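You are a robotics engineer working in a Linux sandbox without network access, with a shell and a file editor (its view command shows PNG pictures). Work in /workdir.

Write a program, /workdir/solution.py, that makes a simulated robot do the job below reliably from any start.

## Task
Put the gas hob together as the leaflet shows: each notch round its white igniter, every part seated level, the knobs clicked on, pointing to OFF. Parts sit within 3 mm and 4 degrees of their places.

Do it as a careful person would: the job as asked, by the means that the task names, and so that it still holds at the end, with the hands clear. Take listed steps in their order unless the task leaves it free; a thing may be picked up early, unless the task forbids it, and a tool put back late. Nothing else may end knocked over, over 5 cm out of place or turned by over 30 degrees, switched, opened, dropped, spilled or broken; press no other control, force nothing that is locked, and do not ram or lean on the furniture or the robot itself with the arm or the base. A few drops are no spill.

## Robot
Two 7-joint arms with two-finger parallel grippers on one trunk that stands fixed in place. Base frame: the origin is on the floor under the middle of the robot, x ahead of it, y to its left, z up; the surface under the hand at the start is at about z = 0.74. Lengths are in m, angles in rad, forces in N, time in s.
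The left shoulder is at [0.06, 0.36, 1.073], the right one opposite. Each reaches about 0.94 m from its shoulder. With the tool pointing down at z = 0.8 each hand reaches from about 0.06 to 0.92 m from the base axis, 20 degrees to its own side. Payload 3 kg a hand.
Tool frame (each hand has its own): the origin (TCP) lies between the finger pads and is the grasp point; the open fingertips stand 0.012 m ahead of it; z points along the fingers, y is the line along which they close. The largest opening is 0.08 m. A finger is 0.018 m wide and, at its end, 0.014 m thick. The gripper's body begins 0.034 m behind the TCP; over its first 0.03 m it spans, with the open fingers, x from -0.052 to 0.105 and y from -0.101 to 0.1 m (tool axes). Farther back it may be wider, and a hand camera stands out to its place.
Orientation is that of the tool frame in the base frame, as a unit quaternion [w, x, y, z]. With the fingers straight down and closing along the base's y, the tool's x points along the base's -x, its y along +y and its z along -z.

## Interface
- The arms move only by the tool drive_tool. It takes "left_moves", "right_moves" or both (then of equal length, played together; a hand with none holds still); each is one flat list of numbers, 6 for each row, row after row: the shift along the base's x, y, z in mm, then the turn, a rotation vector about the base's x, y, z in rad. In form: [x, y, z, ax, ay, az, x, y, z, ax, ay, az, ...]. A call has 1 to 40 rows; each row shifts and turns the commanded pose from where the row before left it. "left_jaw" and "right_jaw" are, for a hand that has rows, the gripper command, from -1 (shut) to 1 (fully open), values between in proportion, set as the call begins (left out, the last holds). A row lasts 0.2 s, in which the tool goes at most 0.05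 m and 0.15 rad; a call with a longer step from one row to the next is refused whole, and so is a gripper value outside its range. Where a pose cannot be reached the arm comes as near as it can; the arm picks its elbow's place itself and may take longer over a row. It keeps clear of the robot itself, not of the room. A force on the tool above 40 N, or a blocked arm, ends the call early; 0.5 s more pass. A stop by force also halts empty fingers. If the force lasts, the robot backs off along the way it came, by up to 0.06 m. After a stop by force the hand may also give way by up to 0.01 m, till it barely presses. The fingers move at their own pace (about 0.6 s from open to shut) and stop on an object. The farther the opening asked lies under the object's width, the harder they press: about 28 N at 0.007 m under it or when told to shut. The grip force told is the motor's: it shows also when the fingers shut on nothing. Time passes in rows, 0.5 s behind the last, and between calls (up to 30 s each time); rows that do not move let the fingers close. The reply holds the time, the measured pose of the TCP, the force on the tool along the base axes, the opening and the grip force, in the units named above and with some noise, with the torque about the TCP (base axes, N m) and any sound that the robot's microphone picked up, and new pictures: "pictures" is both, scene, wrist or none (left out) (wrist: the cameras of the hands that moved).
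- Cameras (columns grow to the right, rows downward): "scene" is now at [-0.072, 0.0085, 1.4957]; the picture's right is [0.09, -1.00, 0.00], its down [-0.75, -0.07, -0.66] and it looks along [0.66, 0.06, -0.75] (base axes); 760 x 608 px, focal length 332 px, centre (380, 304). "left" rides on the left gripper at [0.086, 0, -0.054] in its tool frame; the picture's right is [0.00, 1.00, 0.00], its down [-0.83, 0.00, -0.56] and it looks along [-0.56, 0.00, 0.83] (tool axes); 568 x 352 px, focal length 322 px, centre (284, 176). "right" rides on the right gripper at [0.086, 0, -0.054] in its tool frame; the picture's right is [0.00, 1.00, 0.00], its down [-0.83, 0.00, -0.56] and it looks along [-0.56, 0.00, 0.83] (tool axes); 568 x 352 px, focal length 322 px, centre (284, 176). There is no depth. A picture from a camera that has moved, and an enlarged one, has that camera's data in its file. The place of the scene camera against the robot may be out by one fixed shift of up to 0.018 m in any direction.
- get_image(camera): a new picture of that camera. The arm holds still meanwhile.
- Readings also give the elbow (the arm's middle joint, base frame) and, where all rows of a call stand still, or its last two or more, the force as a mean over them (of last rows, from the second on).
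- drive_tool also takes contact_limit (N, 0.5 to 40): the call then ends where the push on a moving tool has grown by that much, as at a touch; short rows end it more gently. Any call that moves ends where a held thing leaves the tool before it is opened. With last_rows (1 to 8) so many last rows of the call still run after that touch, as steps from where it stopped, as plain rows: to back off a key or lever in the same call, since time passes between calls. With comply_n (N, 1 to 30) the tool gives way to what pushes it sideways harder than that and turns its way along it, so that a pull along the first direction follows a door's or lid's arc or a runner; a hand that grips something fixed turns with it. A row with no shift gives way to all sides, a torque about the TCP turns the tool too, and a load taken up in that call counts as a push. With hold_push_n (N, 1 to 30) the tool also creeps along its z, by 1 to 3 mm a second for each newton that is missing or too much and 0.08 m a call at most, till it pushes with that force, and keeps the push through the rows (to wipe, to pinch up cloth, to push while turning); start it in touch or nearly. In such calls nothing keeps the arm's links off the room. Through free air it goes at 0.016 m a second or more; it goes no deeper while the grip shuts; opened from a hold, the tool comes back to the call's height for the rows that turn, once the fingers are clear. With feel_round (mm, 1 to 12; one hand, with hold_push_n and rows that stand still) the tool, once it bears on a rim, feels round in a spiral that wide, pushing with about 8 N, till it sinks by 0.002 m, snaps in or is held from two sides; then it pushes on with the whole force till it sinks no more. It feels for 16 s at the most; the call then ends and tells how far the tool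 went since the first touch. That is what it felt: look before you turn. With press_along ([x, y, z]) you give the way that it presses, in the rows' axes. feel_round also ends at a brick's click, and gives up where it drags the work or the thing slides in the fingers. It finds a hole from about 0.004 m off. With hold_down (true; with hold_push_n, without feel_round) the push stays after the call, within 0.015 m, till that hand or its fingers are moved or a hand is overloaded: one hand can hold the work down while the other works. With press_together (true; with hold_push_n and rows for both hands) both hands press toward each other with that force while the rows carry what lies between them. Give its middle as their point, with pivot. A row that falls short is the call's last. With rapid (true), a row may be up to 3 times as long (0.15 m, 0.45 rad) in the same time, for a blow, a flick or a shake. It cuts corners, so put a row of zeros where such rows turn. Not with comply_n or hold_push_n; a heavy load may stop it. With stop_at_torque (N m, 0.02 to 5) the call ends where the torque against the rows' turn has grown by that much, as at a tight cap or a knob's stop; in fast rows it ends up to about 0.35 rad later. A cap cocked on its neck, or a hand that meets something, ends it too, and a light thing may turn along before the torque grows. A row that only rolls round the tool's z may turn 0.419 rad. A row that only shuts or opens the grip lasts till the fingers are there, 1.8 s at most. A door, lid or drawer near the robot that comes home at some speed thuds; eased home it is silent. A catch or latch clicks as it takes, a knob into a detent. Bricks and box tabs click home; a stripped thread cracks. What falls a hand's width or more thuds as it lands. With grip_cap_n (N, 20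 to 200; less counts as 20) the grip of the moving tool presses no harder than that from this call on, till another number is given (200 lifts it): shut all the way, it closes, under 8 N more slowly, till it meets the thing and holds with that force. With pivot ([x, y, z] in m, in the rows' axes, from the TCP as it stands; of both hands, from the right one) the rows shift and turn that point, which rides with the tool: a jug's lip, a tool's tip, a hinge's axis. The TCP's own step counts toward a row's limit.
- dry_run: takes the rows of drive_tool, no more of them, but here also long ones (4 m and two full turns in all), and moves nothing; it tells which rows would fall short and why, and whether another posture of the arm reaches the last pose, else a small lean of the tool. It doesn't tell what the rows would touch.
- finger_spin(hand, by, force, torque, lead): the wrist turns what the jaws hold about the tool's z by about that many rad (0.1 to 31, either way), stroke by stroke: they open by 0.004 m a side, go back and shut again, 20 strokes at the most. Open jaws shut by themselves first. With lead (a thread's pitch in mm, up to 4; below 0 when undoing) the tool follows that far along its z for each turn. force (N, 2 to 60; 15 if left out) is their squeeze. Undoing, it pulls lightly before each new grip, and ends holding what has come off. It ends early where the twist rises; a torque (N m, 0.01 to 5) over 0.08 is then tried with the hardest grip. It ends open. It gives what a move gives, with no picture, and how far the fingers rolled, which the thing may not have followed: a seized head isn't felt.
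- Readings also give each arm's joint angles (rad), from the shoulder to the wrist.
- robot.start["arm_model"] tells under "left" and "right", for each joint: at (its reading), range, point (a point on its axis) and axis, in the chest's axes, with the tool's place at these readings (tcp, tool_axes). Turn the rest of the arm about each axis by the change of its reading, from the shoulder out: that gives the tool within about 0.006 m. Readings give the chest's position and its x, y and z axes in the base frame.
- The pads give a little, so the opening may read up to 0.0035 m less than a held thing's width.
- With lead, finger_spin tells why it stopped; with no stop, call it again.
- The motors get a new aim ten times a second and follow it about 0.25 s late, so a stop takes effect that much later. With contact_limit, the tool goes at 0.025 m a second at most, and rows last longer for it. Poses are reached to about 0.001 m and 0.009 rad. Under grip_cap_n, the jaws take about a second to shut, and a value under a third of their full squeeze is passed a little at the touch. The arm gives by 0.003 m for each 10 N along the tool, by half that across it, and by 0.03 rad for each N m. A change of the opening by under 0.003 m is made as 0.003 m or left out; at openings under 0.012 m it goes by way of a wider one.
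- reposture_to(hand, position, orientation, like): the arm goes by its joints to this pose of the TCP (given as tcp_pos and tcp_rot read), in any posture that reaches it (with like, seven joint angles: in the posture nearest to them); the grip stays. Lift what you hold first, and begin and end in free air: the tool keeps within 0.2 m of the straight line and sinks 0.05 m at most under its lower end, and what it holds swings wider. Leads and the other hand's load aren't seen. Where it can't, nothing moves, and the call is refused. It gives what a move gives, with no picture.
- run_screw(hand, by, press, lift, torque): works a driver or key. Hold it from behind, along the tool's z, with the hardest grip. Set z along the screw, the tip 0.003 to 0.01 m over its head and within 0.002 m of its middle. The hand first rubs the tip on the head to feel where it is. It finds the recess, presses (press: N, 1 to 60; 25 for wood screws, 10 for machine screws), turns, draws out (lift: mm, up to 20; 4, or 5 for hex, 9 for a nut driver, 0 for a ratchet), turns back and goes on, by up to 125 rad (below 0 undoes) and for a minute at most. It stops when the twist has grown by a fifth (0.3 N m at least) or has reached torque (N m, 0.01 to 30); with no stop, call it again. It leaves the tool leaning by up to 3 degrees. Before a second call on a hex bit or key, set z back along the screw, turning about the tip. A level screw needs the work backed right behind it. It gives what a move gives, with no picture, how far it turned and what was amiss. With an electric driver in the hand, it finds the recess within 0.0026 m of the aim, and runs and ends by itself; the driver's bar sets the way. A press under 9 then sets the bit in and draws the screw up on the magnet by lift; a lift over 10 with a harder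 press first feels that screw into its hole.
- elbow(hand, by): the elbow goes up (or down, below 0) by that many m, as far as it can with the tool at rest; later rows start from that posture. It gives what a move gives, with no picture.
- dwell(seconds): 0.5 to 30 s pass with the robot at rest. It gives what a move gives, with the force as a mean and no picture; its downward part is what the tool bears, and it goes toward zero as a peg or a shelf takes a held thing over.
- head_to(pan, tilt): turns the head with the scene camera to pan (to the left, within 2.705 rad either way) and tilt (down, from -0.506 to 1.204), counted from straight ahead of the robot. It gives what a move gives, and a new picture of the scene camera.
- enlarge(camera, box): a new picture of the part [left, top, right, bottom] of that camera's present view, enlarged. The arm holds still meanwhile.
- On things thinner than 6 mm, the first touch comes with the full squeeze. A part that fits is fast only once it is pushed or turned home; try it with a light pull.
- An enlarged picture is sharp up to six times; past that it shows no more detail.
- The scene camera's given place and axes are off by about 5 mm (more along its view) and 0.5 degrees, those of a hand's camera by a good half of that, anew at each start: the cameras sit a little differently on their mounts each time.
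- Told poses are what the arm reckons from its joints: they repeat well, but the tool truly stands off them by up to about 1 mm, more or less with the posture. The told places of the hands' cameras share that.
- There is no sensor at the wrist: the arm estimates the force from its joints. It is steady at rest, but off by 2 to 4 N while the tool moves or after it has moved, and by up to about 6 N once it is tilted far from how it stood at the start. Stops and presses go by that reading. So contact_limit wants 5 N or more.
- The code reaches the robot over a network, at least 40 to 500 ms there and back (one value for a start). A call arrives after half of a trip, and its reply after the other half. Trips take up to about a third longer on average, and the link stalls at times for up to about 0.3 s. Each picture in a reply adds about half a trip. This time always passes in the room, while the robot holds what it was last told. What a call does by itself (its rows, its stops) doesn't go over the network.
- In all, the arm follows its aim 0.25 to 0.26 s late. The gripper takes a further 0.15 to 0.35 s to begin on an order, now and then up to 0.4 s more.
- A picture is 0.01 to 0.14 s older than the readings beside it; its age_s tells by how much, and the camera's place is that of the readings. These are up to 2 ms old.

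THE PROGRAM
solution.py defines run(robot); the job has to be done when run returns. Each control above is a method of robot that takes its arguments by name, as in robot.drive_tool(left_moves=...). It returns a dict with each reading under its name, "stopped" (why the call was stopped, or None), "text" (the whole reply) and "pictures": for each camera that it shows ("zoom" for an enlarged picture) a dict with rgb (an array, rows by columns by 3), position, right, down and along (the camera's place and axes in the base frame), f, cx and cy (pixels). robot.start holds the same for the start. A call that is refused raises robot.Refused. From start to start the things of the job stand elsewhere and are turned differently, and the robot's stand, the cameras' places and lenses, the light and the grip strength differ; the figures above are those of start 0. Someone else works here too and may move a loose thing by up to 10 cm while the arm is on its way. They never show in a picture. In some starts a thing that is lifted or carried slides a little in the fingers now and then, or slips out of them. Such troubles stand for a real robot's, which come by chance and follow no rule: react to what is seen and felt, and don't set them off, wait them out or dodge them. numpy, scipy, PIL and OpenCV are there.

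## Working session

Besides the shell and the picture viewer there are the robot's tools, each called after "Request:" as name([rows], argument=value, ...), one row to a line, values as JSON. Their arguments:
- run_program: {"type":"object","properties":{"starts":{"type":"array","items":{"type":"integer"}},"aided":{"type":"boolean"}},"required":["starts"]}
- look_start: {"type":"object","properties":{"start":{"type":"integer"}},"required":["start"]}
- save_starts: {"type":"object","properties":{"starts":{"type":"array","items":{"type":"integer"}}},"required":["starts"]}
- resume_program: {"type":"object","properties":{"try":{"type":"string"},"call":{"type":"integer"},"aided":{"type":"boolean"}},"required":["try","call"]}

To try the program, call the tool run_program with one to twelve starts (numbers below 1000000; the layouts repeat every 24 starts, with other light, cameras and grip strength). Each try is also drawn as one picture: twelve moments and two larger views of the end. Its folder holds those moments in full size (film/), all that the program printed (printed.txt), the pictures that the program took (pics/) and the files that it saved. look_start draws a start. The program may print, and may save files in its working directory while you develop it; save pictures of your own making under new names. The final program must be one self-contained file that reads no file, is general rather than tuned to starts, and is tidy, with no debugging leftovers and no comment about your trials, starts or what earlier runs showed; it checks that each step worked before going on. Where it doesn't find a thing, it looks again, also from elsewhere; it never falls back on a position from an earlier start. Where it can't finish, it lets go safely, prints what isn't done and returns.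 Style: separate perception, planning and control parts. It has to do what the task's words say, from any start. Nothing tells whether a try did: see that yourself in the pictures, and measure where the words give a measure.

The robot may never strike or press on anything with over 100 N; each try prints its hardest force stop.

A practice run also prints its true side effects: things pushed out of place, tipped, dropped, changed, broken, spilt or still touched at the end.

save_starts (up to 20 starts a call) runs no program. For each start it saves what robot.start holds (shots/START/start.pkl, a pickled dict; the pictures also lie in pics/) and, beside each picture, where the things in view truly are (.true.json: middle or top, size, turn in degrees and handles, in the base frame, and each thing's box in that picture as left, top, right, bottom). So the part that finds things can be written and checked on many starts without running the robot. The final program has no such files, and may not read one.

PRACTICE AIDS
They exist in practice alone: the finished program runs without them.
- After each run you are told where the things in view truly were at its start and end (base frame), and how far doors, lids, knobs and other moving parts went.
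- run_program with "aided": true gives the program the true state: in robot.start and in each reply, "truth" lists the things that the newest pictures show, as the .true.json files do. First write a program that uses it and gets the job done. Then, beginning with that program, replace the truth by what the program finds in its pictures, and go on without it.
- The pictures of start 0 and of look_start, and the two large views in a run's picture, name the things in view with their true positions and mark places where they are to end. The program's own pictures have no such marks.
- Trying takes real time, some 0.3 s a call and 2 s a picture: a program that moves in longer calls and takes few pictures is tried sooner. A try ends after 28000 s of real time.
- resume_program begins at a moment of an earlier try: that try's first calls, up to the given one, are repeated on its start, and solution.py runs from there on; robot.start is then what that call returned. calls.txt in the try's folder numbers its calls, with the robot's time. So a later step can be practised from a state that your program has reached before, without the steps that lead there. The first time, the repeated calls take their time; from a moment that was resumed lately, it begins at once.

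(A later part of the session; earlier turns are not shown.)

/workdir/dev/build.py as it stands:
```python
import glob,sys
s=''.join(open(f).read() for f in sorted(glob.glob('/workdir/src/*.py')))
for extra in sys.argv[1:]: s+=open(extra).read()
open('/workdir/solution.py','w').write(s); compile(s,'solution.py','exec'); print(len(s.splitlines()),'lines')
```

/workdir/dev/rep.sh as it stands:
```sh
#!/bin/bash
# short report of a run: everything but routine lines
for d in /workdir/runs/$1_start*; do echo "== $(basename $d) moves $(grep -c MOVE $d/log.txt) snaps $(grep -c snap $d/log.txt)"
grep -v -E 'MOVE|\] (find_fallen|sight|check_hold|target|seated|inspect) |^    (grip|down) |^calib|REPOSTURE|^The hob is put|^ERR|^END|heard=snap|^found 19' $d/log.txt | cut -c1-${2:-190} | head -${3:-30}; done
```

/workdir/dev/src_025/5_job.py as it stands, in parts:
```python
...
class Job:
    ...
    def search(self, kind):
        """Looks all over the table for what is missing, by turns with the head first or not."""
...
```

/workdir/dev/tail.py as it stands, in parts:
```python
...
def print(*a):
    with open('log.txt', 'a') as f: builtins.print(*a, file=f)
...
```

```bash
cd /workdir && ls runs/025_start21 | grep -v dbg; grep -n -A28 "MOVE.*black ring cap" runs/025_start21/log.txt | cut -c1-200 | head -70; echo; grep -n -A12 "MOVE.*black ring cap" runs/025_start22/log.txt | cut -c1-200 | head -30
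```

```text
calls.txt
film
film.png
joints.txt
log.txt
pics
printed.txt
solution.py
67:[162] t=300 MOVE left black ring cap g1 at 699.8 650.7 740.4 y-0.0 t0.1 cost 2.8 lean 0 head 0 -> black ring cap
68-    [164] sight q0.53 (0.53 0.53) s0.83 d 0.5 0.2 -0.5 0.0 -0.2 0.0 | f-t -0.7 -1.2 1.0 t0 z[0.74, 0.751]
69-    grip 21.8 miss -0.0 -0.0 -0.2 -0.0 -0.1 -0.1
70-    [172] check_hold q0.50 (0.50 0.51) s0.51 d -0.4 -1.2 0.2 0.0 -0.2 0.0 | f-t -0.0 -0.2 0.1 t0 z[0.836, 0.848]
71-    [172] target hob q0.58 s0.05 d -0.0 -0.4 0.1 0.0 0.0 -0.0 
72-    [172] target brass flame ring q0.73 s0.47 d -0.6 -0.5 -0.7 -0.0 0.0 -0.0 | f-t 0.3 -0.2 -0.0 t0 z[0.794, 0.81]
73-    [178] check_hold q0.36 (0.36 0.34) s0.52 d -1.0 -0.5 0.1 0.5 -0.7 0.0 | f-t -1.1 -1.4 0.1 t3 z[0.832, 0.85]
74-    [178] target hob q0.60 s0.05 d -0.1 -0.5 0.1 0.0 0.0 -0.0 
75-    [178] target brass flame ring q0.73 s0.43 d -0.3 -0.7 -0.7 -0.0 0.0 0.0 | f-t -0.4 -0.4 -0.0 t0 z[0.794, 0.81]
76-    [185] check_hold q0.33 (0.33 0.35) s0.51 d -1.1 0.3 0.1 0.4 0.2 -0.0 | f-t -2.7 -0.7 0.8 t4 z[0.831, 0.851]
77-    [185] target hob q0.62 s0.05 d -0.0 -0.4 0.1 0.0 0.0 -0.0 
78-    [185] target brass flame ring q0.73 s0.46 d -0.1 -0.6 -0.6 -0.0 0.0 -0.0 | f-t -0.1 -0.3 0.0 t0 z[0.794, 0.81]
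79-Setback with the black ring cap: the black ring cap catches on its way down.
80-    [206] find_fallen q0.59 (0.59 0.59) s0.94 d 0.0 -0.0 -0.0 -0.0 -0.0 0.0 | f-t -0.9 -1.1 1.5 t0 z[0.78, 0.791]
81-TRACE black ring cap 569.2 198.8 779.9 y11.0 t0.4 -> 571.1 198.9 780.5 y0.0 t0.2
82:[206] t=369 MOVE left black ring cap g1 at 571.1 198.9 780.5 y0.0 t0.2 cost 2.8 lean 0 head 0 -> black ring cap
83-    [208] sight q0.50 (0.50 0.50) s0.83 d -0.0 -0.0 -0.4 0.1 -0.2 -0.0 | f-t -0.9 -1.2 1.1 t0 z[0.78, 0.791]
84-    grip 20.7 miss 0.1 -0.3 0.4 0.1 0.0 -0.0
85-    [216] check_hold q0.51 (0.51 0.50) s0.50 d -0.6 -0.9 -0.2 0.1 -0.1 0.0 | f-t -0.7 -1.1 0.9 t0 z[0.834, 0.846]
86-    [216] target hob q0.42 s0.01 d 0.1 -0.7 -0.2 -0.0 -0.0 -0.0 
87-    [216] target brass flame ring q0.70 s0.37 d -0.6 -0.4 -0.7 0.1 0.1 -0.0 | f-t -0.6 -0.2 -0.1 t0 z[0.794, 0.81]
88-    down -0.3 -0.1 -0.7 -0.0 0.1 -0.2
89-    [226] target hob q0.51 s0.05 d -0.1 -0.6 -0.5 -0.0 0.0 -0.0 
90-    [226] seated confirm black_ring_cap q0.52 (0.52 0.54) s0.83 d 0.0 -0.3 -0.9 0.2 0.1 -0.0 | f-t -1.2 -0.7 1.2 t0 z[0.804, 0.815]
91-    [226] target hob q0.51 s0.05 d -0.1 -0.6 -0.5 -0.0 0.0 -0.0 
92-    [226] seated review brass_inner_crown q0.68 (0.68 0.69) s0.79 d 0.9 -1.4 0.0 0.0 -0.1 -0.0 | f-t -0.3 -0.7 0.6 t0 z[0.798, 0.817]
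93-    [226] target hob q0.51 s0.05 d -0.1 -0.6 -0.5 -0.0 0.0 -0.0 
94-    [226] seated review black_ring_cap q0.52 (0.52 0.54) s0.83 d 0.0 -0.3 -0.9 0.2 0.1 -0.0 | f-t -1.2 -0.7 1.2 t0 z[0.804, 0.815]
95-[226] t=404 MOVE left wok burner cap g1 at 404.6 -205.8 740.7 y0.0 t0.0 cost 2.9 lean 0 head -60 -> wok burner cap
96-    [228] sight q0.75 (0.75 0.75) s0.71 d 0.9 -0.4 0.1 0.0 -0.0 0.0 | f-t -0.5 -0.3 0.8 t0 z[0.74, 0.752]
97-    grip 40.7 miss -0.5 -0.3 -0.2 0.2 -0.1 0.3
98-    [236] check_hold q0.67 (0.67 0.70) s0.50 d -2.1 -1.1 -0.4 0.6 0.4 -0.0 | f-t -1.1 -1.0 0.7 t0 z[0.841, 0.853]
99-    [236] target hob q0.59 s0.06 d 0.2 -0.4 -0.2 0.1 0.0 -0.1 
100-    [236] target brass inner crown q0.66 s0.61 d 0.8 -1.8 -0.1 0.0 -0.0 0.0 | f-t -0.2 -0.5 1.0 t0 z[0.798, 0.817]
101-    down 0.2 0.0 0.1 0.2 -0.0 0.1
102-    [246] target hob q0.51 s0.08 d 0.2 -0.0 -0.2 0.0 -0.0 -0.1 
103-    [246] seated confirm wok_burner_cap q0.65 (0.54 0.65) s0.71 d 1.0 -0.9 1.4 0.2 -1.5 -0.0 | f-t -1.0 -0.7 1.9 t0 z[0.811, 0.823]
104-    [246] target hob q0.51 s0.08 d 0.2 -0.0 -0.2 0.0 -0.0 -0.1 
105-    [246] seated review wok_burner_cap q0.65 (0.54 0.65) s0.71 d 1.0 -0.9 1.4 0.2 -1.5 -0.0 | f-t -1.0 -0.7 1.9 t0 z[0.811, 0.823]
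106-    [246] target hob q0.51 s0.08 d 0.2 -0.0 -0.2 0.0 -0.0 -0.1 
107-    [246] seated review black_ring_cap q0.58 (0.58 0.60) s0.86 d -0.1 -0.8 -0.9 0.1 0.2 0.0 | f-t -0.9 -0.6 1.6 t0 z[0.804, 0.815]
108-[246] t=436 MOVE right large burner cap g0 at 753.0 -433.3 740.9 y-0.0 t0.0 cost 1.9 lean 22 head 45 -> large burner cap
109-    [250] sight q0.77 (0.77 0.79) s0.56 d 1.3 -1.1 0.1 -0.0 0.1 0.0 | f-t 0.3 -1.4 1.0 t0 z[0.74, 0.752]
110-    grip 67.3 miss -0.3 -0.4 -0.1 -0.0 0.2 -0.4

60:[142] t=273 MOVE left black ring cap g1 at 628.4 688.7 740.0 y-0.0 t0.1 cost 2.8 lean 0 head -0 -> black ring cap
61-    [144] sight q0.49 (0.49 0.49) s0.82 d -0.9 1.5 0.2 0.1 -0.2 0.0 | f-t 0.6 1.3 1.2 t0 z[0.74, 0.751]
62-Setback with the black ring cap: the fingers met something on their way to the black ring cap.
63:[150] t=287 MOVE left black ring cap g1 at 627.6 690.3 740.2 y-0.0 t0.0 cost 2.8 lean 0 head -0 -> black ring cap
64-    [152] sight q0.54 (0.54 0.55) s0.83 d -0.1 -0.2 0.1 0.0 -0.3 -0.0 | f-t 0.5 1.0 1.3 t0 z[0.74, 0.751]
65-    grip 21.8 miss 0.9 0.4 0.0 0.0 0.1 0.1
66-    [160] check_hold q0.51 (0.51 0.52) s0.48 d -0.1 0.9 -0.1 0.2 0.2 0.0 | f-t 0.0 1.1 0.4 t1 z[0.833, 0.846]
67-    [160] target hob q0.65 s0.05 d -0.2 1.0 0.4 0.0 -0.0 0.0 
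68-    [160] target brass flame ring q0.73 s0.47 d -0.2 0.7 -0.2 0.0 -0.1 -0.0 | f-t 0.3 0.6 0.1 t0 z[0.794, 0.81]
69-    down -0.1 -0.5 -0.9 -0.2 0.1 0.2
70-    [170] target hob q0.59 s0.07 d 0.1 1.1 0.3 -0.0 -0.0 0.1 
71-    [170] seated confirm black_ring_cap q0.57 (0.57 0.60) s0.83 d -0.1 -0.1 -0.9 0.0 -0.0 -0.0 | f-t 0.5 1.1 1.6 t0 z[0.804, 0.815]
72-    [170] target hob q0.59 s0.07 d 0.1 1.1 0.3 -0.0 -0.0 0.1 
73-    [170] seated review black_ring_cap q0.57 (0.57 0.60) s0.83 d -0.1 -0.1 -0.9 0.0 -0.0 -0.0 | f-t 0.5 1.1 1.6 t0 z[0.804, 0.815]
74-    [170] target hob q0.59 s0.07 d 0.1 1.1 0.3 -0.0 -0.0 0.1 
75-    [170] seated review brass_inner_crown q0.67 (0.67 0.68) s0.79 d -0.5 1.4 -0.1 0.0 -0.0 0.0 | f-t -0.0 0.5 0.9 t0 z[0.798, 0.817]
```

```bash
cd /workdir && python3 dev/build.py dev/tail.py
```

```text
1971 lines
```

Request:
run_program(starts=[96,97,98,99,100,101,102,103])

```text
start 96: the program ran to its end; ended at 1062 s after 500 calls; force stops 1, the hardest at 40 N; side effects: none; picture: runs/027_start96/film.png
truly, at the start (base frame, m): wok burner base middle [0.664, -0.23, 0.752], turned -58.0 degrees; brass flame ring middle [0.781, 0.656, 0.748], turned -101.0 degrees; black ring cap middle [0.636, 0.69, 0.745], turned -100.0 degrees; brass inner crown middle [0.474, -0.2, 0.749], turned -64.0 degrees; wok burner cap middle [0.502, -0.269, 0.746], turned -93.0 degrees; large burner crown middle [0.64, -0.365, 0.75], turned -128.0 degrees; large burner cap middle [0.764, -0.434, 0.746], turned -95.0 degrees; small burner crown middle [0.615, -0.474, 0.75], turned -120.0 degrees; small burner cap middle [0.901, -0.4, 0.746], turned -93.0 degrees; knob bezel middle [0.416, -0.306, 0.744], turned -108.0 degrees; knob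 bezel middle [0.429, -0.408, 0.744], turned -94.0 degrees; knob bezel middle [0.434, -0.491, 0.744], turned -108.0 degrees; large pan support middle [0.518, 0.449, 0.768], turned -84.0 degrees; small pan support middle [0.844, 0.451, 0.768], turned -69.0 degrees; small pan support middle [0.909, -0.244, 0.768], turned -78.0 degrees; coffee pot ring middle [0.483, 0.642, 0.746], turned -89.0 degrees
truly, at the end (base frame, m): wok burner base middle [0.705, 0.199, 0.794], turned -92.0 degrees; brass flame ring middle [0.705, 0.2, 0.802], turned -74.0 degrees; black ring cap middle [0.706, 0.2, 0.809], turned -88.0 degrees; brass inner crown middle [0.706, 0.2, 0.807], turned -10.0 degrees; wok burner cap middle [0.706, 0.201, 0.817], turned -83.0 degrees; large burner crown middle [0.724, -0.015, 0.792], turned -90.0 degrees; large burner cap middle [0.724, -0.015, 0.802], turned 36.0 degrees; small burner crown middle [0.525, -0.015, 0.792], turned -90.0 degrees; small burner cap middle [0.527, -0.015, 0.802], turned -97.0 degrees; knob bezel middle [0.469, 0.27, 0.784], turned -107.0 degrees; knob bezel middle [0.47, 0.129, 0.784], turned -50.0 degrees; knob bezel middle [0.47, 0.2, 0.784], turned -62.0 degrees; large pan support middle [0.706, 0.2, 0.808], turned 180.0 degrees; small pan support middle [0.725, -0.016, 0.808], turned -90.0 degrees; small pan support middle [0.525, -0.016, 0.808], turned 0.0 degrees; coffee pot ring middle [0.525, -0.015, 0.835], turned -91.0 degrees

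start 97: the program ran to its end; ended at 929 s after 524 calls; force stops 1, the hardest at 40 N; side effects: none; picture: runs/027_start97/film.png
truly, at the start (base frame, m): wok burner base middle [0.629, -0.222, 0.752], turned -55.0 degrees; brass flame ring middle [0.867, 0.641, 0.748], turned -105.0 degrees; black ring cap middle [0.633, 0.692, 0.745], turned -103.0 degrees; brass inner crown middle [0.457, -0.173, 0.749], turned -61.0 degrees; wok burner cap middle [0.445, -0.237, 0.746], turned -81.0 degrees; large burner crown middle [0.64, -0.365, 0.75], turned -128.0 degrees; large burner cap middle [0.767, -0.422, 0.746], turned -79.0 degrees; small burner crown middle [0.61, -0.48, 0.75], turned -129.0 degrees; small burner cap middle [0.89, -0.397, 0.746], turned -111.0 degrees; knob bezel middle [0.412, -0.304, 0.744], turned -81.0 degrees; knob bezel middle [0.412, -0.378, 0.744], turned -98.0 degrees; knob bezel middle [0.412, -0.495, 0.744], turned -88.0 degrees; large pan support middle [0.5, 0.457, 0.768], turned -80.0 degrees; small pan support middle [0.827, 0.461, 0.768], turned -90.0 degrees; small pan support middle [0.901, -0.235, 0.768], turned -99.0 degrees; coffee pot ring middle [0.472, 0.665, 0.746], turned -79.0 degrees
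truly, at the end (base frame, m): wok burner base middle [0.704, 0.2, 0.794], turned -90.0 degrees; brass flame ring middle [0.704, 0.2, 0.802], turned 13.0 degrees; black ring cap middle [0.704, 0.2, 0.809], turned -91.0 degrees; wok burner cap middle [0.705, 0.198, 0.817], turned -85.0 degrees; large burner crown middle [0.725, -0.015, 0.792], turned -90.0 degrees; large burner cap middle [0.725, -0.016, 0.802], turned -83.0 degrees; small burner crown middle [0.524, -0.015, 0.792], turned -90.0 degrees; small burner cap middle [0.525, -0.015, 0.802], turned -115.0 degrees; knob bezel middle [0.469, 0.199, 0.784], turned -5.0 degrees; knob bezel middle [0.47, 0.129, 0.784], turned -53.0 degrees; knob bezel middle [0.469, 0.27, 0.784], turned -83.0 degrees; large pan support middle [0.705, 0.199, 0.808], turned -90.0 degrees; small pan support middle [0.725, -0.016, 0.808], turned -89.0 degrees; small pan support middle [0.525, -0.016, 0.808], turned 0.0 degrees; coffee pot ring middle [0.525, -0.015, 0.835], turned -91.0 degrees; control knob middle [0.47, 0.27, 0.8], turned -90.0 degrees

start 98: the program ran to its end; ended at 912 s after 477 calls; force stops 0; side effects: none; picture: runs/027_start98/film.png
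truly, at the start (base frame, m): wok burner base middle [0.667, -0.18, 0.752], turned -66.0 degrees; brass flame ring middle [0.835, 0.728, 0.748], turned -97.0 degrees; black ring cap middle [0.699, 0.71, 0.745], turned -89.0 degrees; brass inner crown middle [0.441, -0.117, 0.749], turned -89.0 degrees; wok burner cap middle [0.535, -0.142, 0.746], turned -99.0 degrees; large burner crown middle [0.69, -0.315, 0.75], turned -128.0 degrees; large burner cap middle [0.816, -0.397, 0.746], turned -101.0 degrees; small burner crown middle [0.672, -0.453, 0.75], turned -151.0 degrees; small burner cap middle [0.911, -0.374, 0.746], turned -81.0 degrees; knob bezel middle [0.444, -0.177, 0.744], turned -93.0 degrees; knob bezel middle [0.457, -0.255, 0.744], turned -125.0 degrees; knob bezel middle [0.491, -0.365, 0.744], turned -100.0 degrees; large pan support middle [0.593, 0.499, 0.768], turned -86.0 degrees; small pan support middle [0.865, 0.503, 0.768], turned -80.0 degrees; small pan support middle [0.905, -0.205, 0.768], turned -105.0 degrees; coffee pot ring middle [0.514, 0.704, 0.746], turned -112.0 degrees
truly, at the end (base frame, m): wok burner base middle [0.755, 0.249, 0.794], turned -89.0 degrees; brass flame ring middle [0.754, 0.249, 0.802], turned 20.0 degrees; black ring cap middle [0.755, 0.25, 0.809], turned -108.0 degrees; wok burner cap middle [0.755, 0.25, 0.817], turned -13.0 degrees; large burner crown middle [0.774, 0.034, 0.792], turned -90.0 degrees; large burner cap middle [0.774, 0.035, 0.802], turned -15.0 degrees; small burner crown middle [0.574, 0.035, 0.792], turned -89.0 degrees; small burner cap middle [0.575, 0.035, 0.802], turned 125.0 degrees; knob bezel middle [0.519, 0.251, 0.784], turned -93.0 degrees; knob bezel middle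 [0.52, 0.32, 0.784], turned -126.0 degrees; knob bezel middle [0.519, 0.179, 0.784], turned -57.0 degrees; large pan support middle [0.756, 0.249, 0.808], turned -90.0 degrees; small pan support middle [0.775, 0.035, 0.808], turned -90.0 degrees; small pan support middle [0.575, 0.035, 0.808], turned 0.0 degrees; coffee pot ring middle [0.574, 0.035, 0.835], turned -90.0 degrees; control knob middle [0.52, 0.32, 0.8], turned -90.0 degrees

start 99: the program ran to its end; ended at 987 s after 485 calls; force stops 0; side effects: none; picture: runs/027_start99/film.png
truly, at the start (base frame, m): wok burner base middle [0.626, -0.223, 0.752], turned -75.0 degrees; brass flame ring middle [0.784, 0.629, 0.748], turned -80.0 degrees; black ring cap middle [0.612, 0.672, 0.745], turned -87.0 degrees; brass inner crown middle [0.471, -0.162, 0.749], turned -90.0 degrees; wok burner cap middle [0.424, -0.252, 0.746], turned -83.0 degrees; large burner crown middle [0.64, -0.365, 0.75], turned -128.0 degrees; large burner cap middle [0.75, -0.416, 0.746], turned -83.0 degrees; small burner crown middle [0.646, -0.508, 0.75], turned -148.0 degrees; small burner cap middle [0.883, -0.396, 0.746], turned -104.0 degrees; knob bezel middle [0.496, -0.27, 0.744], turned -95.0 degrees; knob bezel middle [0.443, -0.349, 0.744], turned -103.0 degrees; knob bezel middle [0.398, -0.495, 0.744], turned -88.0 degrees; large pan support middle [0.504, 0.464, 0.768], turned -95.0 degrees; small pan support middle [0.722, 0.451, 0.768], turned -90.0 degrees; small pan support middle [0.856, -0.239, 0.768], turned -99.0 degrees; coffee pot ring middle [0.415, 0.676, 0.746], turned -85.0 degrees
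truly, at the end (base frame, m): wok burner base middle [0.705, 0.201, 0.794], turned -91.0 degrees; brass flame ring middle [0.705, 0.201, 0.802], turned -144.0 degrees; black ring cap middle [0.705, 0.2, 0.809], turned -91.0 degrees; wok burner cap middle [0.705, 0.2, 0.817], turned -71.0 degrees; large burner crown middle [0.725, -0.015, 0.792], turned -89.0 degrees; large burner cap middle [0.725, -0.015, 0.802], turned -71.0 degrees; small burner crown middle [0.525, -0.015, 0.792], turned -90.0 degrees; small burner cap middle [0.526, -0.015, 0.802], turned -78.0 degrees; knob bezel middle [0.469, 0.27, 0.784], turned -95.0 degrees; knob bezel middle [0.469, 0.13, 0.784], turned -59.0 degrees; knob bezel middle [0.47, 0.199, 0.784], turned -42.0 degrees; large pan support middle [0.707, 0.2, 0.808], turned -90.0 degrees; small pan support middle [0.725, -0.015, 0.808], turned -90.0 degrees; small pan support middle [0.524, -0.015, 0.808], turned -90.0 degrees; coffee pot ring middle [0.523, -0.014, 0.835], turned -90.0 degrees; control knob middle [0.47, 0.27, 0.8], turned -91.0 degrees

start 100: the program ran to its end; ended at 1112 s after 532 calls; force stops 1, the hardest at 40 N; side effects: none; picture: runs/027_start100/film.png
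truly, at the start (base frame, m): wok burner base middle [0.624, -0.131, 0.752], turned -69.0 degrees; brass flame ring middle [0.854, 0.75, 0.748], turned -102.0 degrees; black ring cap middle [0.646, 0.787, 0.745], turned -85.0 degrees; brass inner crown middle [0.43, -0.07, 0.749], turned -109.0 degrees; wok burner cap middle [0.466, -0.155, 0.746], turned -65.0 degrees; large burner crown middle [0.64, -0.265, 0.75], turned -128.0 degrees; large burner cap middle [0.764, -0.325, 0.746], turned -94.0 degrees; small burner crown middle [0.639, -0.402, 0.75], turned -123.0 degrees; small burner cap middle [0.883, -0.34, 0.746], turned -84.0 degrees; knob bezel middle [0.414, -0.24, 0.744], turned -76.0 degrees; knob bezel middle [0.416, -0.312, 0.744], turned -85.0 degrees; knob bezel middle [0.438, -0.422, 0.744], turned -74.0 degrees; large pan support middle [0.52, 0.572, 0.768], turned -90.0 degrees; small pan support middle [0.792, 0.553, 0.768], turned -105.0 degrees; small pan support middle [0.834, -0.139, 0.768], turned -87.0 degrees; coffee pot ring middle [0.44, 0.772, 0.746], turned -80.0 degrees
truly, at the end (base frame, m): wok burner base middle [0.705, 0.301, 0.794], turned -90.0 degrees; brass flame ring middle [0.705, 0.3, 0.802], turned 16.0 degrees; black ring cap middle [0.705, 0.3, 0.809], turned -85.0 degrees; wok burner cap middle [0.706, 0.301, 0.817], turned -69.0 degrees; large burner crown middle [0.724, 0.085, 0.792], turned -90.0 degrees; large burner cap middle [0.724, 0.085, 0.802], turned -83.0 degrees; small burner crown middle [0.524, 0.084, 0.792], turned -90.0 degrees; small burner cap middle [0.525, 0.084, 0.802], turned 122.0 degrees; knob bezel middle [0.47, 0.37, 0.784], turned -46.0 degrees; knob bezel middle [0.469, 0.3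, 0.784], turned -101.0 degrees; knob bezel middle [0.469, 0.229, 0.784], turned -44.0 degrees; large pan support middle [0.705, 0.3, 0.808], turned -90.0 degrees; small pan support middle [0.725, 0.085, 0.808], turned -90.0 degrees; small pan support middle [0.526, 0.084, 0.808], turned 0.0 degrees; coffee pot ring middle [0.524, 0.084, 0.835], turned -90.0 degrees; control knob middle [0.47, 0.37, 0.8], turned -91.0 degrees

start 101: the program ran to its end; ended at 940 s after 444 calls; force stops 0; side effects: none; picture: runs/027_start101/film.png
truly, at the start (base frame, m): wok burner base middle [0.63, -0.217, 0.752], turned -69.0 degrees; brass flame ring middle [0.753, 0.642, 0.748], turned -89.0 degrees; black ring cap middle [0.618, 0.63, 0.745], turned -87.0 degrees; brass inner crown middle [0.428, -0.185, 0.749], turned -107.0 degrees; wok burner cap middle [0.433, -0.259, 0.746], turned -79.0 degrees; large burner crown middle [0.623, -0.368, 0.75], turned -110.0 degrees; large burner cap middle [0.76, -0.425, 0.746], turned -96.0 degrees; small burner crown middle [0.657, -0.473, 0.75], turned -117.0 degrees; small burner cap middle [0.927, -0.403, 0.746], turned -65.0 degrees; knob bezel middle [0.457, -0.33, 0.744], turned -80.0 degrees; knob bezel middle [0.43, -0.404, 0.744], turned -122.0 degrees; knob bezel middle [0.439, -0.527, 0.744], turned -82.0 degrees; large pan support middle [0.534, 0.451, 0.768], turned -89.0 degrees; small pan support middle [0.818, 0.445, 0.768], turned -100.0 degrees; small pan support middle [0.829, -0.259, 0.768], turned -85.0 degrees; coffee pot ring middle [0.446, 0.646, 0.746], turned -120.0 degrees
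truly, at the end (base frame, m): wok burner base middle [0.704, 0.2, 0.794], turned -90.0 degrees; brass flame ring middle [0.704, 0.2, 0.802], turned -92.0 degrees; black ring cap middle [0.704, 0.199, 0.809], turned -76.0 degrees; wok burner cap middle [0.706, 0.2, 0.817], turned -83.0 degrees; large burner crown middle [0.724, -0.015, 0.792], turned -89.0 degrees; large burner cap middle [0.726, -0.015, 0.802], turned -100.0 degrees; small burner crown middle [0.524, -0.015, 0.792], turned -90.0 degrees; small burner cap middle [0.525, -0.015, 0.802], turned 142.0 degrees; knob bezel middle [0.469, 0.27, 0.784], turned -79.0 degrees; knob bezel middle [0.469, 0.13, 0.784], turned -77.0 degrees; knob bezel middle [0.47, 0.199, 0.784], turned -37.0 degrees; large pan support middle [0.705, 0.201, 0.808], turned -90.0 degrees; small pan support middle [0.726, -0.015, 0.808], turned -90.0 degrees; small pan support middle [0.525, -0.015, 0.808], turned -90.0 degrees; coffee pot ring middle [0.526, -0.015, 0.835], turned -91.0 degrees; control knob middle [0.47, 0.27, 0.8], turned -91.0 degrees

start 102: the program ran to its end; ended at 1045 s after 521 calls; force stops 0; side effects: none; picture: runs/027_start102/film.png
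truly, at the start (base frame, m): wok burner base middle [0.668, -0.186, 0.752], turned -79.0 degrees; brass flame ring middle [0.866, 0.697, 0.748], turned -119.0 degrees; black ring cap middle [0.666, 0.726, 0.745], turned -109.0 degrees; brass inner crown middle [0.55, -0.116, 0.749], turned -97.0 degrees; wok burner cap middle [0.497, -0.208, 0.746], turned -112.0 degrees; large burner crown middle [0.69, -0.315, 0.75], turned -128.0 degrees; large burner cap middle [0.809, -0.384, 0.746], turned -95.0 degrees; small burner crown middle [0.673, -0.454, 0.75], turned -136.0 degrees; small burner cap middle [0.905, -0.398, 0.746], turned -111.0 degrees; knob bezel middle [0.472, -0.293, 0.744], turned -104.0 degrees; knob bezel middle [0.507, -0.361, 0.744], turned -90.0 degrees; knob bezel middle [0.491, -0.472, 0.744], turned -68.0 degrees; large pan support middle [0.581, 0.494, 0.768], turned -87.0 degrees; small pan support middle [0.877, 0.504, 0.768], turned -101.0 degrees; small pan support middle [0.889, -0.201, 0.768], turned -100.0 degrees; coffee pot ring middle [0.469, 0.715, 0.746], turned -90.0 degrees
truly, at the end (base frame, m): wok burner base middle [0.755, 0.249, 0.794], turned -89.0 degrees; brass flame ring middle [0.756, 0.249, 0.802], turned -1.0 degrees; black ring cap middle [0.756, 0.249, 0.809], turned -114.0 degrees; wok burner cap middle [0.754, 0.249, 0.817], turned -117.0 degrees; large burner crown middle [0.774, 0.035, 0.792], turned -90.0 degrees; large burner cap middle [0.775, 0.034, 0.802], turned -69.0 degrees; small burner crown middle [0.575, 0.035, 0.792], turned -90.0 degrees; small burner cap middle [0.576, 0.035, 0.802], turned -99.0 degrees; knob bezel middle [0.519, 0.32, 0.784], turned -74.0 degrees; knob bezel middle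 [0.52, 0.179, 0.784], turned 3.0 degrees; knob bezel middle [0.521, 0.249, 0.784], turned 23.0 degrees; large pan support middle [0.756, 0.249, 0.808], turned -90.0 degrees; small pan support middle [0.775, 0.035, 0.808], turned -90.0 degrees; small pan support middle [0.574, 0.034, 0.808], turned 0.0 degrees; coffee pot ring middle [0.573, 0.035, 0.835], turned -90.0 degrees; control knob middle [0.52, 0.32, 0.8], turned -91.0 degrees

start 103: the program ran to its end; ended at 767 s after 435 calls; force stops 1, the hardest at 40 N; side effects: none; picture: runs/027_start103/film.png
truly, at the start (base frame, m): wok burner base middle [0.659, -0.227, 0.752], turned -81.0 degrees; brass flame ring middle [0.771, 0.672, 0.748], turned -106.0 degrees; black ring cap middle [0.611, 0.688, 0.745], turned -113.0 degrees; brass inner crown middle [0.453, -0.171, 0.749], turned -92.0 degrees; wok burner cap middle [0.519, -0.263, 0.746], turned -76.0 degrees; large burner crown middle [0.645, -0.368, 0.75], turned -99.0 degrees; large burner cap middle [0.764, -0.418, 0.746], turned -106.0 degrees; small burner crown middle [0.615, -0.469, 0.75], turned -117.0 degrees; small burner cap middle [0.934, -0.405, 0.746], turned -73.0 degrees; knob bezel middle [0.393, -0.239, 0.744], turned -87.0 degrees; knob bezel middle [0.439, -0.325, 0.744], turned -108.0 degrees; knob bezel middle [0.401, -0.448, 0.744], turned -92.0 degrees; large pan support middle [0.541, 0.456, 0.768], turned -97.0 degrees; small pan support middle [0.759, 0.465, 0.768], turned -87.0 degrees; small pan support middle [0.845, -0.245, 0.768], turned -94.0 degrees; coffee pot ring middle [0.46, 0.646, 0.746], turned -108.0 degrees
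truly, at the end (base frame, m): wok burner base middle [0.705, 0.201, 0.794], turned -90.0 degrees; brass flame ring middle [0.705, 0.2, 0.802], turned -81.0 degrees; black ring cap middle [0.705, 0.2, 0.809], turned -118.0 degrees; brass inner crown middle [0.705, 0.201, 0.807], turned -6.0 degrees; wok burner cap middle [0.705, 0.201, 0.817], turned -49.0 degrees; large burner crown middle [0.724, -0.015, 0.792], turned -90.0 degrees; large burner cap middle [0.725, -0.015, 0.802], turned -110.0 degrees; small burner crown middle [0.525, -0.016, 0.792], turned -90.0 degrees; small burner cap middle [0.524, -0.015, 0.802], turned 115.0 degrees; knob bezel middle [0.469, 0.2, 0.784], turned -42.0 degrees; knob bezel middle [0.469, 0.269, 0.784], turned -107.0 degrees; knob bezel middle [0.469, 0.129, 0.784], turned -48.0 degrees; large pan support middle [0.705, 0.2, 0.808], turned -90.0 degrees; small pan support middle [0.725, -0.015, 0.808], turned -90.0 degrees; small pan support middle [0.525, -0.015, 0.808], turned -90.0 degrees; coffee pot ring middle [0.525, -0.015, 0.835], turned -90.0 degrees
```

```bash
cd /workdir && dev/rep.sh 027 200 30
```

```text
== 027_start100 moves 22 snaps 5
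    [21] drive_tool row 8 (left hand): the force on the tool passed its limit at 40 N (the readings are from after the stop) heard=None open 10.0 80.0
Setback with the middle knob: the control knob doesn't sit right.
    [378] drive_tool  heard=pop open 35.8 48.4
Setback with the right knob: the control knob doesn't sit right.
    [428] drive_tool  heard=pop open 35.8 47.9
== 027_start101 moves 19 snaps 3
== 027_start102 moves 24 snaps 3
Setback with the black ring cap: the fingers met something on their way to the black ring cap.
Setback with the black ring cap: the fingers met something on their way to the black ring cap.
Setback with the middle bezel: the grip on the knob bezel is wrong.
Setback with the right bezel: the knob bezel isn't where it was.
TRACE knob bezel 506.8 -360.9 739.7 y-0.0 t0.0 -> 464.2 -281.4 740.6 y-0.0 t0.1
== 027_start103 moves 19 snaps 3
    [35] drive_tool row 25 (right hand): the force on the tool passed its limit at 40 N (the readings are from after the stop) heard=None open 0.0 0.4
== 027_start96 moves 21 snaps 3
    [34] drive_tool row 28 (right hand): the force on the tool passed its limit at 40 N (the readings are from after the stop) heard=None open 0.0 0.0
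NUDGE [ 1.5 -0. ]
NUDGE [-0.5  1.4]
Setback with the pan support of the wok burner: the large pan support isn't where it was.
TRACE large pan support 518.1 448.9 739.1 y6.2 t0.1 -> 461.4 435.6 738.3 y6.8 t0.1
== 027_start97 moves 22 snaps 4
    [36] drive_tool row 8 (right hand): the force on the tool passed its limit at 40 N (the readings are from after the stop) heard=None open 0.0 9.9
    [169] drive_tool row 4 (left hand): the held thing left the tool heard=None open 0.0 57.7
Setback with the black ring cap: the left hand didn't arrive: stopped in row 4 (left hand): the held thing left the tool; the commanded pose is now the measured one.
TRACE black ring cap 633.7 691.1 802.5 y-0.1 t0.1 -> 634.8 690.0 739.9 y0.0 t0.1
NUDGE [ 1.  -1.6]
Setback with the right knob: the control knob doesn't sit right.
    [419] drive_tool  heard=pop open 35.9 48.4
== 027_start98 moves 20 snaps 3
NUDGE [-0.1  1.7]
== 027_start99 moves 19 snaps 3
NUDGE [ 1.7 -0.5]
NUDGE [-0.4 -1.9]
```

View /workdir/runs/027_start96/film.png

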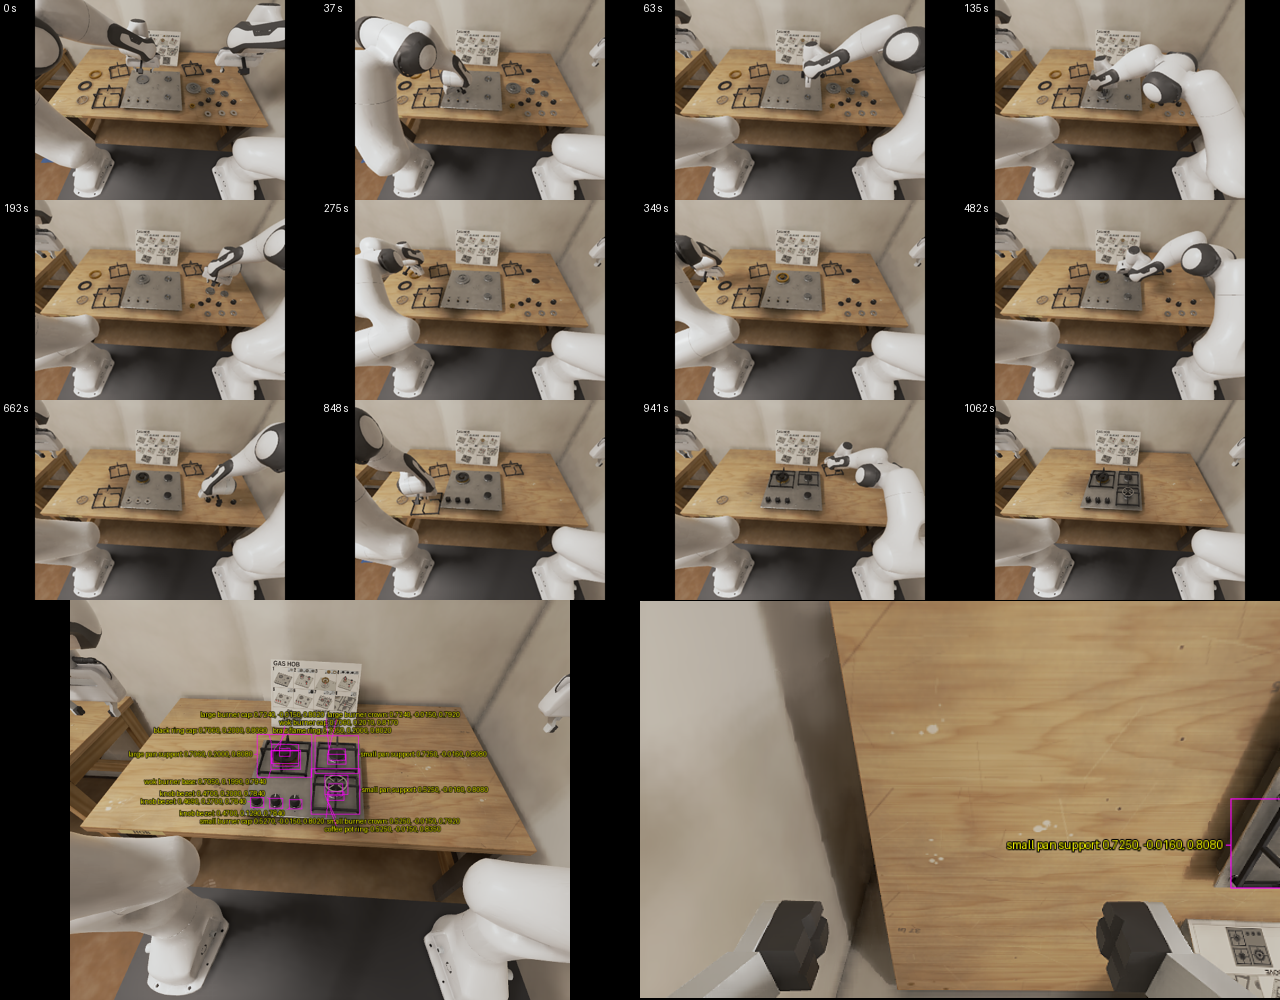

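```bash
cd /workdir && grep -A16 "MOVE.*control knob" runs/027_start100/log.txt | grep -v "target hob" | cut -c1-170 | head -60; echo; grep -A16 "MOVE.*control knob" runs/027_start97/log.txt | grep -v "target hob" | cut -c1-170 | tail -32;  echo; grep -A4 "MOVE.*black ring cap" runs/027_start102/log.txt | cut -c1-170
```

```text
[308] t=635 MOVE left control knob g0 at 490.3 -233.0 740.0 y9.1 t0.1 cost 0.1 lean 0 head -36 -> left knob
    [315] REPOSTURE left [-0.538, -0.316, -0.012, 2.204, -0.005, 1.257, -0.546]
    [318] sight q0.60 (0.60 0.60) s0.76 d 0.4 -1.0 -0.3 0.0 0.0 -0.2 
    grip 35.2 miss 0.2 0.3 0.2 -0.0 -0.1 0.1
    [326] check_hold q0.56 (0.56 0.56) s0.62 d -0.0 -0.1 0.4 -0.1 -0.1 -0.9 
    [332] drive_tool row 9 (left hand): the force on the tool changed by as much as was asked heard=snap open 35.2 55.9
    down 0.4 -0.5 0.4 -0.0 0.1 -0.1
    [336] seated confirm control_knob q0.49 (0.49 0.49) s0.76 d 0.3 -0.3 0.1 0.0 -0.0 -1.4 
    [336] seated review knob_bezel q0.62 (0.62 0.60) s0.51 d -0.4 0.1 -0.1 0.0 -0.0 0.0 
    [336] seated review control_knob q0.49 (0.49 0.49) s0.76 d 0.3 -0.3 0.1 0.0 -0.0 -1.4 
[336] t=700 MOVE right control knob g0 at 492.9 -292.5 740.1 y-9.6 t0.0 cost 0.3 lean 8 head 50 -> middle knob
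    [340] sight q0.63 (0.63 0.64) s0.72 d -0.8 0.1 -0.4 -0.0 -0.1 -0.3 
    grip 36.2 miss -0.7 0.1 0.1 0.1 0.2 -0.0
    [348] check_hold q0.59 (0.59 0.60) s0.58 d 0.1 0.2 0.2 -0.2 0.2 -8.4 
    [356] drive_tool  heard=snap open 48.3 35.4
    down 1.0 2.2 -4.5 0.5 -0.2 0.4
    [361] seated confirm control_knob q0.61 (0.61 0.61) s0.72 d 0.3 0.5 0.0 0.0 -0.1 -11.9 
    [364] REPOSTURE right [-0.473, -0.393, 0.016, 2.276, 0.009, 1.255, -0.461]
    [368] seated confirm control_knob q0.49 (0.49 0.48) s0.95 d -0.3 0.1 0.7 -0.1 -0.1 -13.0 
Setback with the middle knob: the control knob doesn't sit right.
[369] t=775 MOVE left control knob g0 at 470.7 299.8 789.1 y-12.9 t0.1 cost 0.0 lean 0 head -13 -> middle knob
    [371] sight q0.61 (0.61 0.61) s0.75 d 0.3 -0.1 -0.4 0.0 0.0 0.1 
    grip 36.2 miss 0.0 0.6 0.2 -0.1 -0.2 -0.1
    [378] drive_tool  heard=pop open 35.8 48.4
    [379] check_hold q0.67 (0.52 0.67) s0.63 d 0.7 -0.6 -1.3 0.4 1.3 -0.4 
    [386] drive_tool row 10 (left hand): the force on the tool changed by as much as was asked heard=snap open 35.8 48.4
    down 1.0 -0.1 0.3 0.1 -0.4 -0.0
    [390] seated confirm control_knob q0.66 (0.66 0.66) s0.75 d 0.4 -0.0 0.1 -0.0 -0.0 -0.5 
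    [390] seated review knob_bezel q0.55 (0.55 0.55) s0.50 d -0.7 0.0 -0.0 -0.0 -0.0 -0.0 
    [390] seated review control_knob q0.66 (0.66 0.66) s0.75 d 0.4 -0.0 0.1 -0.0 -0.0 -0.5 
[390] t=812 MOVE right control knob g0 at 520.5 -367.9 740.0 y86.6 t0.1 cost 0.1 lean 0 head 87 -> right knob
    [394] sight q0.71 (0.71 0.72) s0.75 d -1.5 -0.2 0.0 0.1 -0.1 -1.5 
    grip 36.2 miss 0.1 0.5 0.2 0.0 0.3 0.0
    [402] check_hold q0.62 (0.62 0.63) s0.57 d 0.8 0.2 -0.4 0.2 -0.3 4.8 
    [410] drive_tool row 13 (right hand): the force on the tool changed by as much as was asked heard=snap open 47.9 35.8
    down 0.8 0.2 0.6 -0.0 -0.2 -0.3
    [414] seated confirm control_knob q0.66 (0.66 0.66) s0.76 d 0.5 -0.0 0.1 0.1 -0.1 5.4 
    [417] REPOSTURE right [-0.466, -0.393, 0.01, 2.276, 0.007, 1.257, -0.459]
    [421] seated confirm control_knob q0.44 (0.44 0.45) s0.89 d -0.2 -0.0 0.5 -0.0 -0.1 5.2 
Setback with the right knob: the control knob doesn't sit right.
[422] t=881 MOVE left control knob g0 at 470.9 229.8 788.6 y5.2 t0.1 cost 0.0 lean 0 head 35 -> right knob
    [424] sight q0.58 (0.58 0.60) s0.76 d 0.4 0.2 -0.3 0.1 0.1 0.2 
    grip 36.2 miss -0.2 0.8 0.2 -0.1 -0.1 -0.1
    [428] drive_tool  heard=pop open 35.8 47.9
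    [429] check_hold q0.62 (0.62 0.67) s0.61 d 0.2 -0.9 -0.8 -0.0 -0.2 -1.3 
    [433] drive_tool row 10 (left hand): the force on the tool changed by as much as was asked heard=snap open 35.8 47.9
    down 0.4 -0.3 0.8 -0.0 -0.1 0.0
    [437] seated confirm control_knob q0.62 (0.62 0.62) s0.75 d 0.3 0.1 0.0 -0.0 -0.0 0.0 
    [437] seated review knob_bezel q0.58 (0.58 0.59) s0.51 d -0.5 -0.7 -0.0 -0.0 -0.0 -0.0 
    [437] seated review control_knob q0.62 (0.62 0.62) s0.75 d 0.3 0.1 0.0 -0.0 -0.0 0.0 
[437] t=911 MOVE left large pan support g0 at 519.9 571.9 739.3 y0.2 t0.1 cost 0.0 lean 0 head 0 -> pan support of the wok burner
    [440] sight q0.72 (0.72 0.71) s0.56 d 0.1 -0.0 -0.4 0.0 0.1 -0.0 
    grip 34.0 miss -0.4 0.4 0.0 0.2 0.2 -0.2

[359] t=618 MOVE right control knob g0 at 496.2 -418.3 740.4 y-60.2 t0.0 cost 0.0 lean 0 head -45 -> middle knob
    [361] sight q0.67 (0.67 0.67) s0.77 d -1.7 -0.0 -0.1 -0.0 -0.1 1.1 
    grip 35.2 miss 0.3 0.1 0.3 -0.1 0.0 -0.1
    [369] check_hold q0.67 (0.67 0.71) s0.62 d -0.1 -0.5 0.6 -0.3 -0.2 0.2 
    [376] drive_tool row 14 (right hand): the force on the tool changed by as much as was asked heard=snap open 50.6 35.4
    down 0.6 0.5 -0.5 -0.1 -0.1 0.1
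    [380] seated confirm control_knob q0.69 (0.69 0.69) s0.75 d 0.1 0.1 0.0 0.1 0.0 0.2 
    [380] seated review knob_bezel q0.64 (0.64 0.64) s0.50 d -0.7 -0.7 -0.0 0.0 0.0 0.0 
    [380] seated review control_knob q0.69 (0.69 0.69) s0.75 d 0.1 0.1 0.0 0.1 0.0 0.2 
[380] t=656 MOVE right control knob g0 at 501.1 -493.8 740.3 y70.5 t0.1 cost 0.1 lean 0 head 70 -> right knob
    [382] sight q0.76 (0.76 0.76) s0.76 d -2.4 0.7 0.2 -0.0 -0.2 -1.1 
    grip 36.1 miss -0.2 -0.1 0.3 0.0 -0.4 -0.1
    [390] check_hold q0.71 (0.71 0.71) s0.61 d 1.2 -0.9 0.3 -0.7 -0.4 -9.1 
    [398] drive_tool row 14 (right hand): the force on the tool changed by as much as was asked heard=snap open 50.6 35.4
    down 1.1 0.1 -3.6 -0.1 -0.4 -0.3
    [402] seated confirm control_knob q0.67 (0.67 0.67) s0.75 d 0.3 -0.0 0.1 0.1 -0.0 -14.1 
    [405] REPOSTURE right [-0.468, -0.393, 0.012, 2.276, 0.007, 1.258, -0.457]
    [409] seated confirm control_knob q0.45 (0.45 0.45) s0.89 d 0.1 -0.2 0.3 0.1 -0.0 -14.2 
Setback with the right knob: the control knob doesn't sit right.
[410] t=716 MOVE left control knob g0 at 470.6 128.4 788.6 y-14.2 t0.0 cost 0.1 lean 0 head -44 -> right knob
    [412] sight q0.50 (0.50 0.50) s0.76 d 0.4 -0.1 -0.1 0.0 0.1 -0.2 
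    grip 36.1 miss 0.1 0.3 -0.0 -0.1 -0.1 -0.1
    [419] drive_tool  heard=pop open 35.9 48.4
    [420] check_hold q0.68 (0.45 0.68) s0.64 d -0.4 -0.9 -2.0 1.2 1.3 -0.1 
    [424] drive_tool row 12 (left hand): the force on the tool changed by as much as was asked heard=snap open 35.9 48.4
    down 0.7 -0.7 -0.3 -0.1 -0.4 0.2
    [428] seated confirm control_knob q0.53 (0.53 0.54) s0.76 d 0.3 -0.2 -0.1 -0.0 0.1 -0.4 
    [428] seated review knob_bezel q0.56 (0.56 0.55) s0.50 d -0.1 -0.8 -0.1 0.0 -0.0 0.0 
    [428] seated review control_knob q0.53 (0.53 0.54) s0.76 d 0.3 -0.2 -0.1 -0.0 0.1 -0.4 
[428] t=743 MOVE left large pan support g0 at 498.9 455.5 739.5 y10.1 t0.1 cost 0.0 lean 0 head 10 -> pan support of the wok burner
    [430] sight q0.73 (0.73 0.72) s0.56 d 1.3 0.2 -0.5 -0.1 -0.0 -0.3 
    grip 34.1 miss -0.4 -0.0 0.1 -0.0 0.1 0.2

[160] t=333 MOVE left black ring cap g1 at 665.0 723.9 740.3 y-0.0 t0.1 cost 2.8 lean 0 head -0 -> black ring cap
    [162] sight q0.41 (0.41 0.41) s0.82 d 1.8 0.3 0.1 0.3 -0.2 0.0 
    grip 21.6 miss 0.1 0.3 1.1 0.1 -0.0 -0.1
    [170] check_hold q0.44 (0.44 0.45) s0.47 d -0.2 -1.2 -0.1 0.2 -0.1 0.0 
    [170] target hob q0.56 s0.01 d 0.9 -1.5 0.5 0.0 -0.0 -0.0 
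--
[183] t=375 MOVE left black ring cap g1 at 757.2 248.1 804.8 y11.3 t0.0 cost 5.3 lean 0 head -4 -> black ring cap
    [185] sight q0.51 (0.51 0.51) s0.82 d 0.6 -0.3 -0.1 -0.0 -0.1 -0.0 
Setback with the black ring cap: the fingers met something on their way to the black ring cap.
[191] t=389 MOVE left black ring cap g1 at 757.8 247.9 804.7 y11.3 t0.0 cost 5.3 lean 0 head -34 -> black ring cap
    [193] sight q0.48 (0.48 0.48) s0.81 d -0.4 0.3 -0.1 0.0 -0.0 0.0 
    grip 20.5 miss -0.0 0.1 0.4 0.1 -0.0 -0.1
    [201] check_hold q0.44 (0.44 0.44) s0.46 d -0.3 -0.6 0.3 -0.4 0.1 0.0 
    [201] target hob q0.53 s0.02 d 1.4 -0.9 0.3 0.0 -0.0 -0.0 
```

```bash
cd /workdir && python3 - <<'E'
import glob,re
rows=[]
for f in sorted(glob.glob('runs/02[1-9]*/log.txt')):
    L=open(f).read().split('\n')
    for i,l in enumerate(L):
        if 'MOVE' in l and 'control knob' in l and l.rstrip().endswith('knob'):
            ch=cf=dn=None
            for m in L[i+1:]:
                if 'MOVE' in m: break
                if 'check_hold' in m: ch=m.split(' d ')[1].split()[:6]; nt='NOTURN' in m
                if m.startswith('    down'): dn=m.split()[3]
                if 'seated confirm' in m and cf is None: cf=m.split(' d ')[1].split()[5]
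            if ch and cf: rows.append((float(ch[5]),float(cf),dn,l.split()[3][0],re.search(r'lean (\d+)',l)[1],f.split('/')[1],nt))
rows.sort()
print(len(rows))
print(' | '.join('%.1f %.1f %s%s%s'%(r[0],r[1],r[3],r[4],'N' if r[6] else '') for r in rows))
print([r for r in rows if abs(r[1])>2])
E
```

```text
92
-10.6 -13.0 r0 | -9.1 -14.1 r0 | -8.4 -11.9 r8 | -6.8 -1.2 l15 | -3.9 -1.2 l15 | -2.9 -0.9 l15 | -2.0 -1.1 l8 | -1.9 -1.1 l15 | -1.5 -1.2 l15 | -1.5 0.3 r0 | -1.3 -0.5 l8 | -1.3 0.0 l0 | -1.2 -0.1 r0 | -1.1 -0.4 r0 | -1.1 -0.4 r0 | -1.0 -0.1 r0 | -0.9 -1.4 l0 | -0.9 -0.2 r0 | -0.9 0.4 r0 | -0.8 -0.6 r0 | -0.8 -0.5 l8 | -0.8 -0.4 r0 | -0.7 -0.5 r0 | -0.7 -0.1 l0 | -0.6 -0.4 r0 | -0.5 -0.4 r0 | -0.5 -0.4 r0 | -0.5 -0.4 r0 | -0.5 -0.3 r0 | -0.4 -0.8 r0 | -0.4 -0.6 r0 | -0.4 -0.5 l0 | -0.4 -0.1 r0 | -0.4 -0.1 r0 | -0.4 -0.0 r0 | -0.4 0.2 r0 | -0.3 -0.6 r0 | -0.2 -0.6 r0 | -0.2 -0.5 r0 | -0.2 -0.3 r0 | -0.2 -0.3 r0 | -0.2 -0.2 r0 | -0.2 0.0 r0 | -0.2 0.0 r0 | -0.2 0.3 r0 | -0.1 -0.7 r0 | -0.1 -0.4 l0 | -0.1 -0.3 r0 | -0.1 -0.2 r0 | -0.1 -0.1 r0 | -0.1 0.1 r0 | -0.1 0.1 r0 | -0.1 0.2 r0 | -0.0 -7.5 r0N | 0.0 -0.6 r0 | 0.0 -0.6 r0N | -0.0 -0.4 r0N | -0.0 -0.4 r0 | -0.0 -0.2 r0N | -0.0 -0.2 r0 | 0.0 -0.0 r0 | -0.0 0.0 r0N | -0.0 0.0 r0N | 0.0 0.1 l0N | -0.0 0.1 l0N | 0.1 -0.1 r8 | 0.1 -0.1 r8 | 0.1 0.2 r0 | 0.1 0.5 r0 | 0.2 0.2 r0 | 0.2 0.2 r0 | 0.2 0.2 r0 | 0.2 0.2 r0 | 0.3 -0.3 r0 | 0.3 0.0 r0 | 0.3 0.0 r0 | 0.3 -0.0 l0 | 0.3 0.2 r0 | 0.4 -0.4 r0 | 0.4 -0.0 r0 | 0.4 0.2 r0 | 0.5 -0.4 r8 | 0.8 0.2 r0 | 0.8 1.0 r0 | 1.0 0.3 r8 | 1.1 0.2 r0 | 1.4 0.3 r0 | 1.7 -0.0 r0 | 1.9 0.2 r0 | 2.1 -0.0 r0 | 2.1 -0.0 l0 | 4.8 5.4 r0
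[(-10.6, -13.0, '-0.9', 'r', '0', '023_start20', False), (-9.1, -14.1, '-3.6', 'r', '0', '027_start97', False), (-8.4, -11.9, '-4.5', 'r', '8', '027_start100', False), (-0.0, -7.5, '-1.1', 'r', '0', '023_start11', True), (4.8, 5.4, '0.6', 'r', '0', '027_start100', False)]
```

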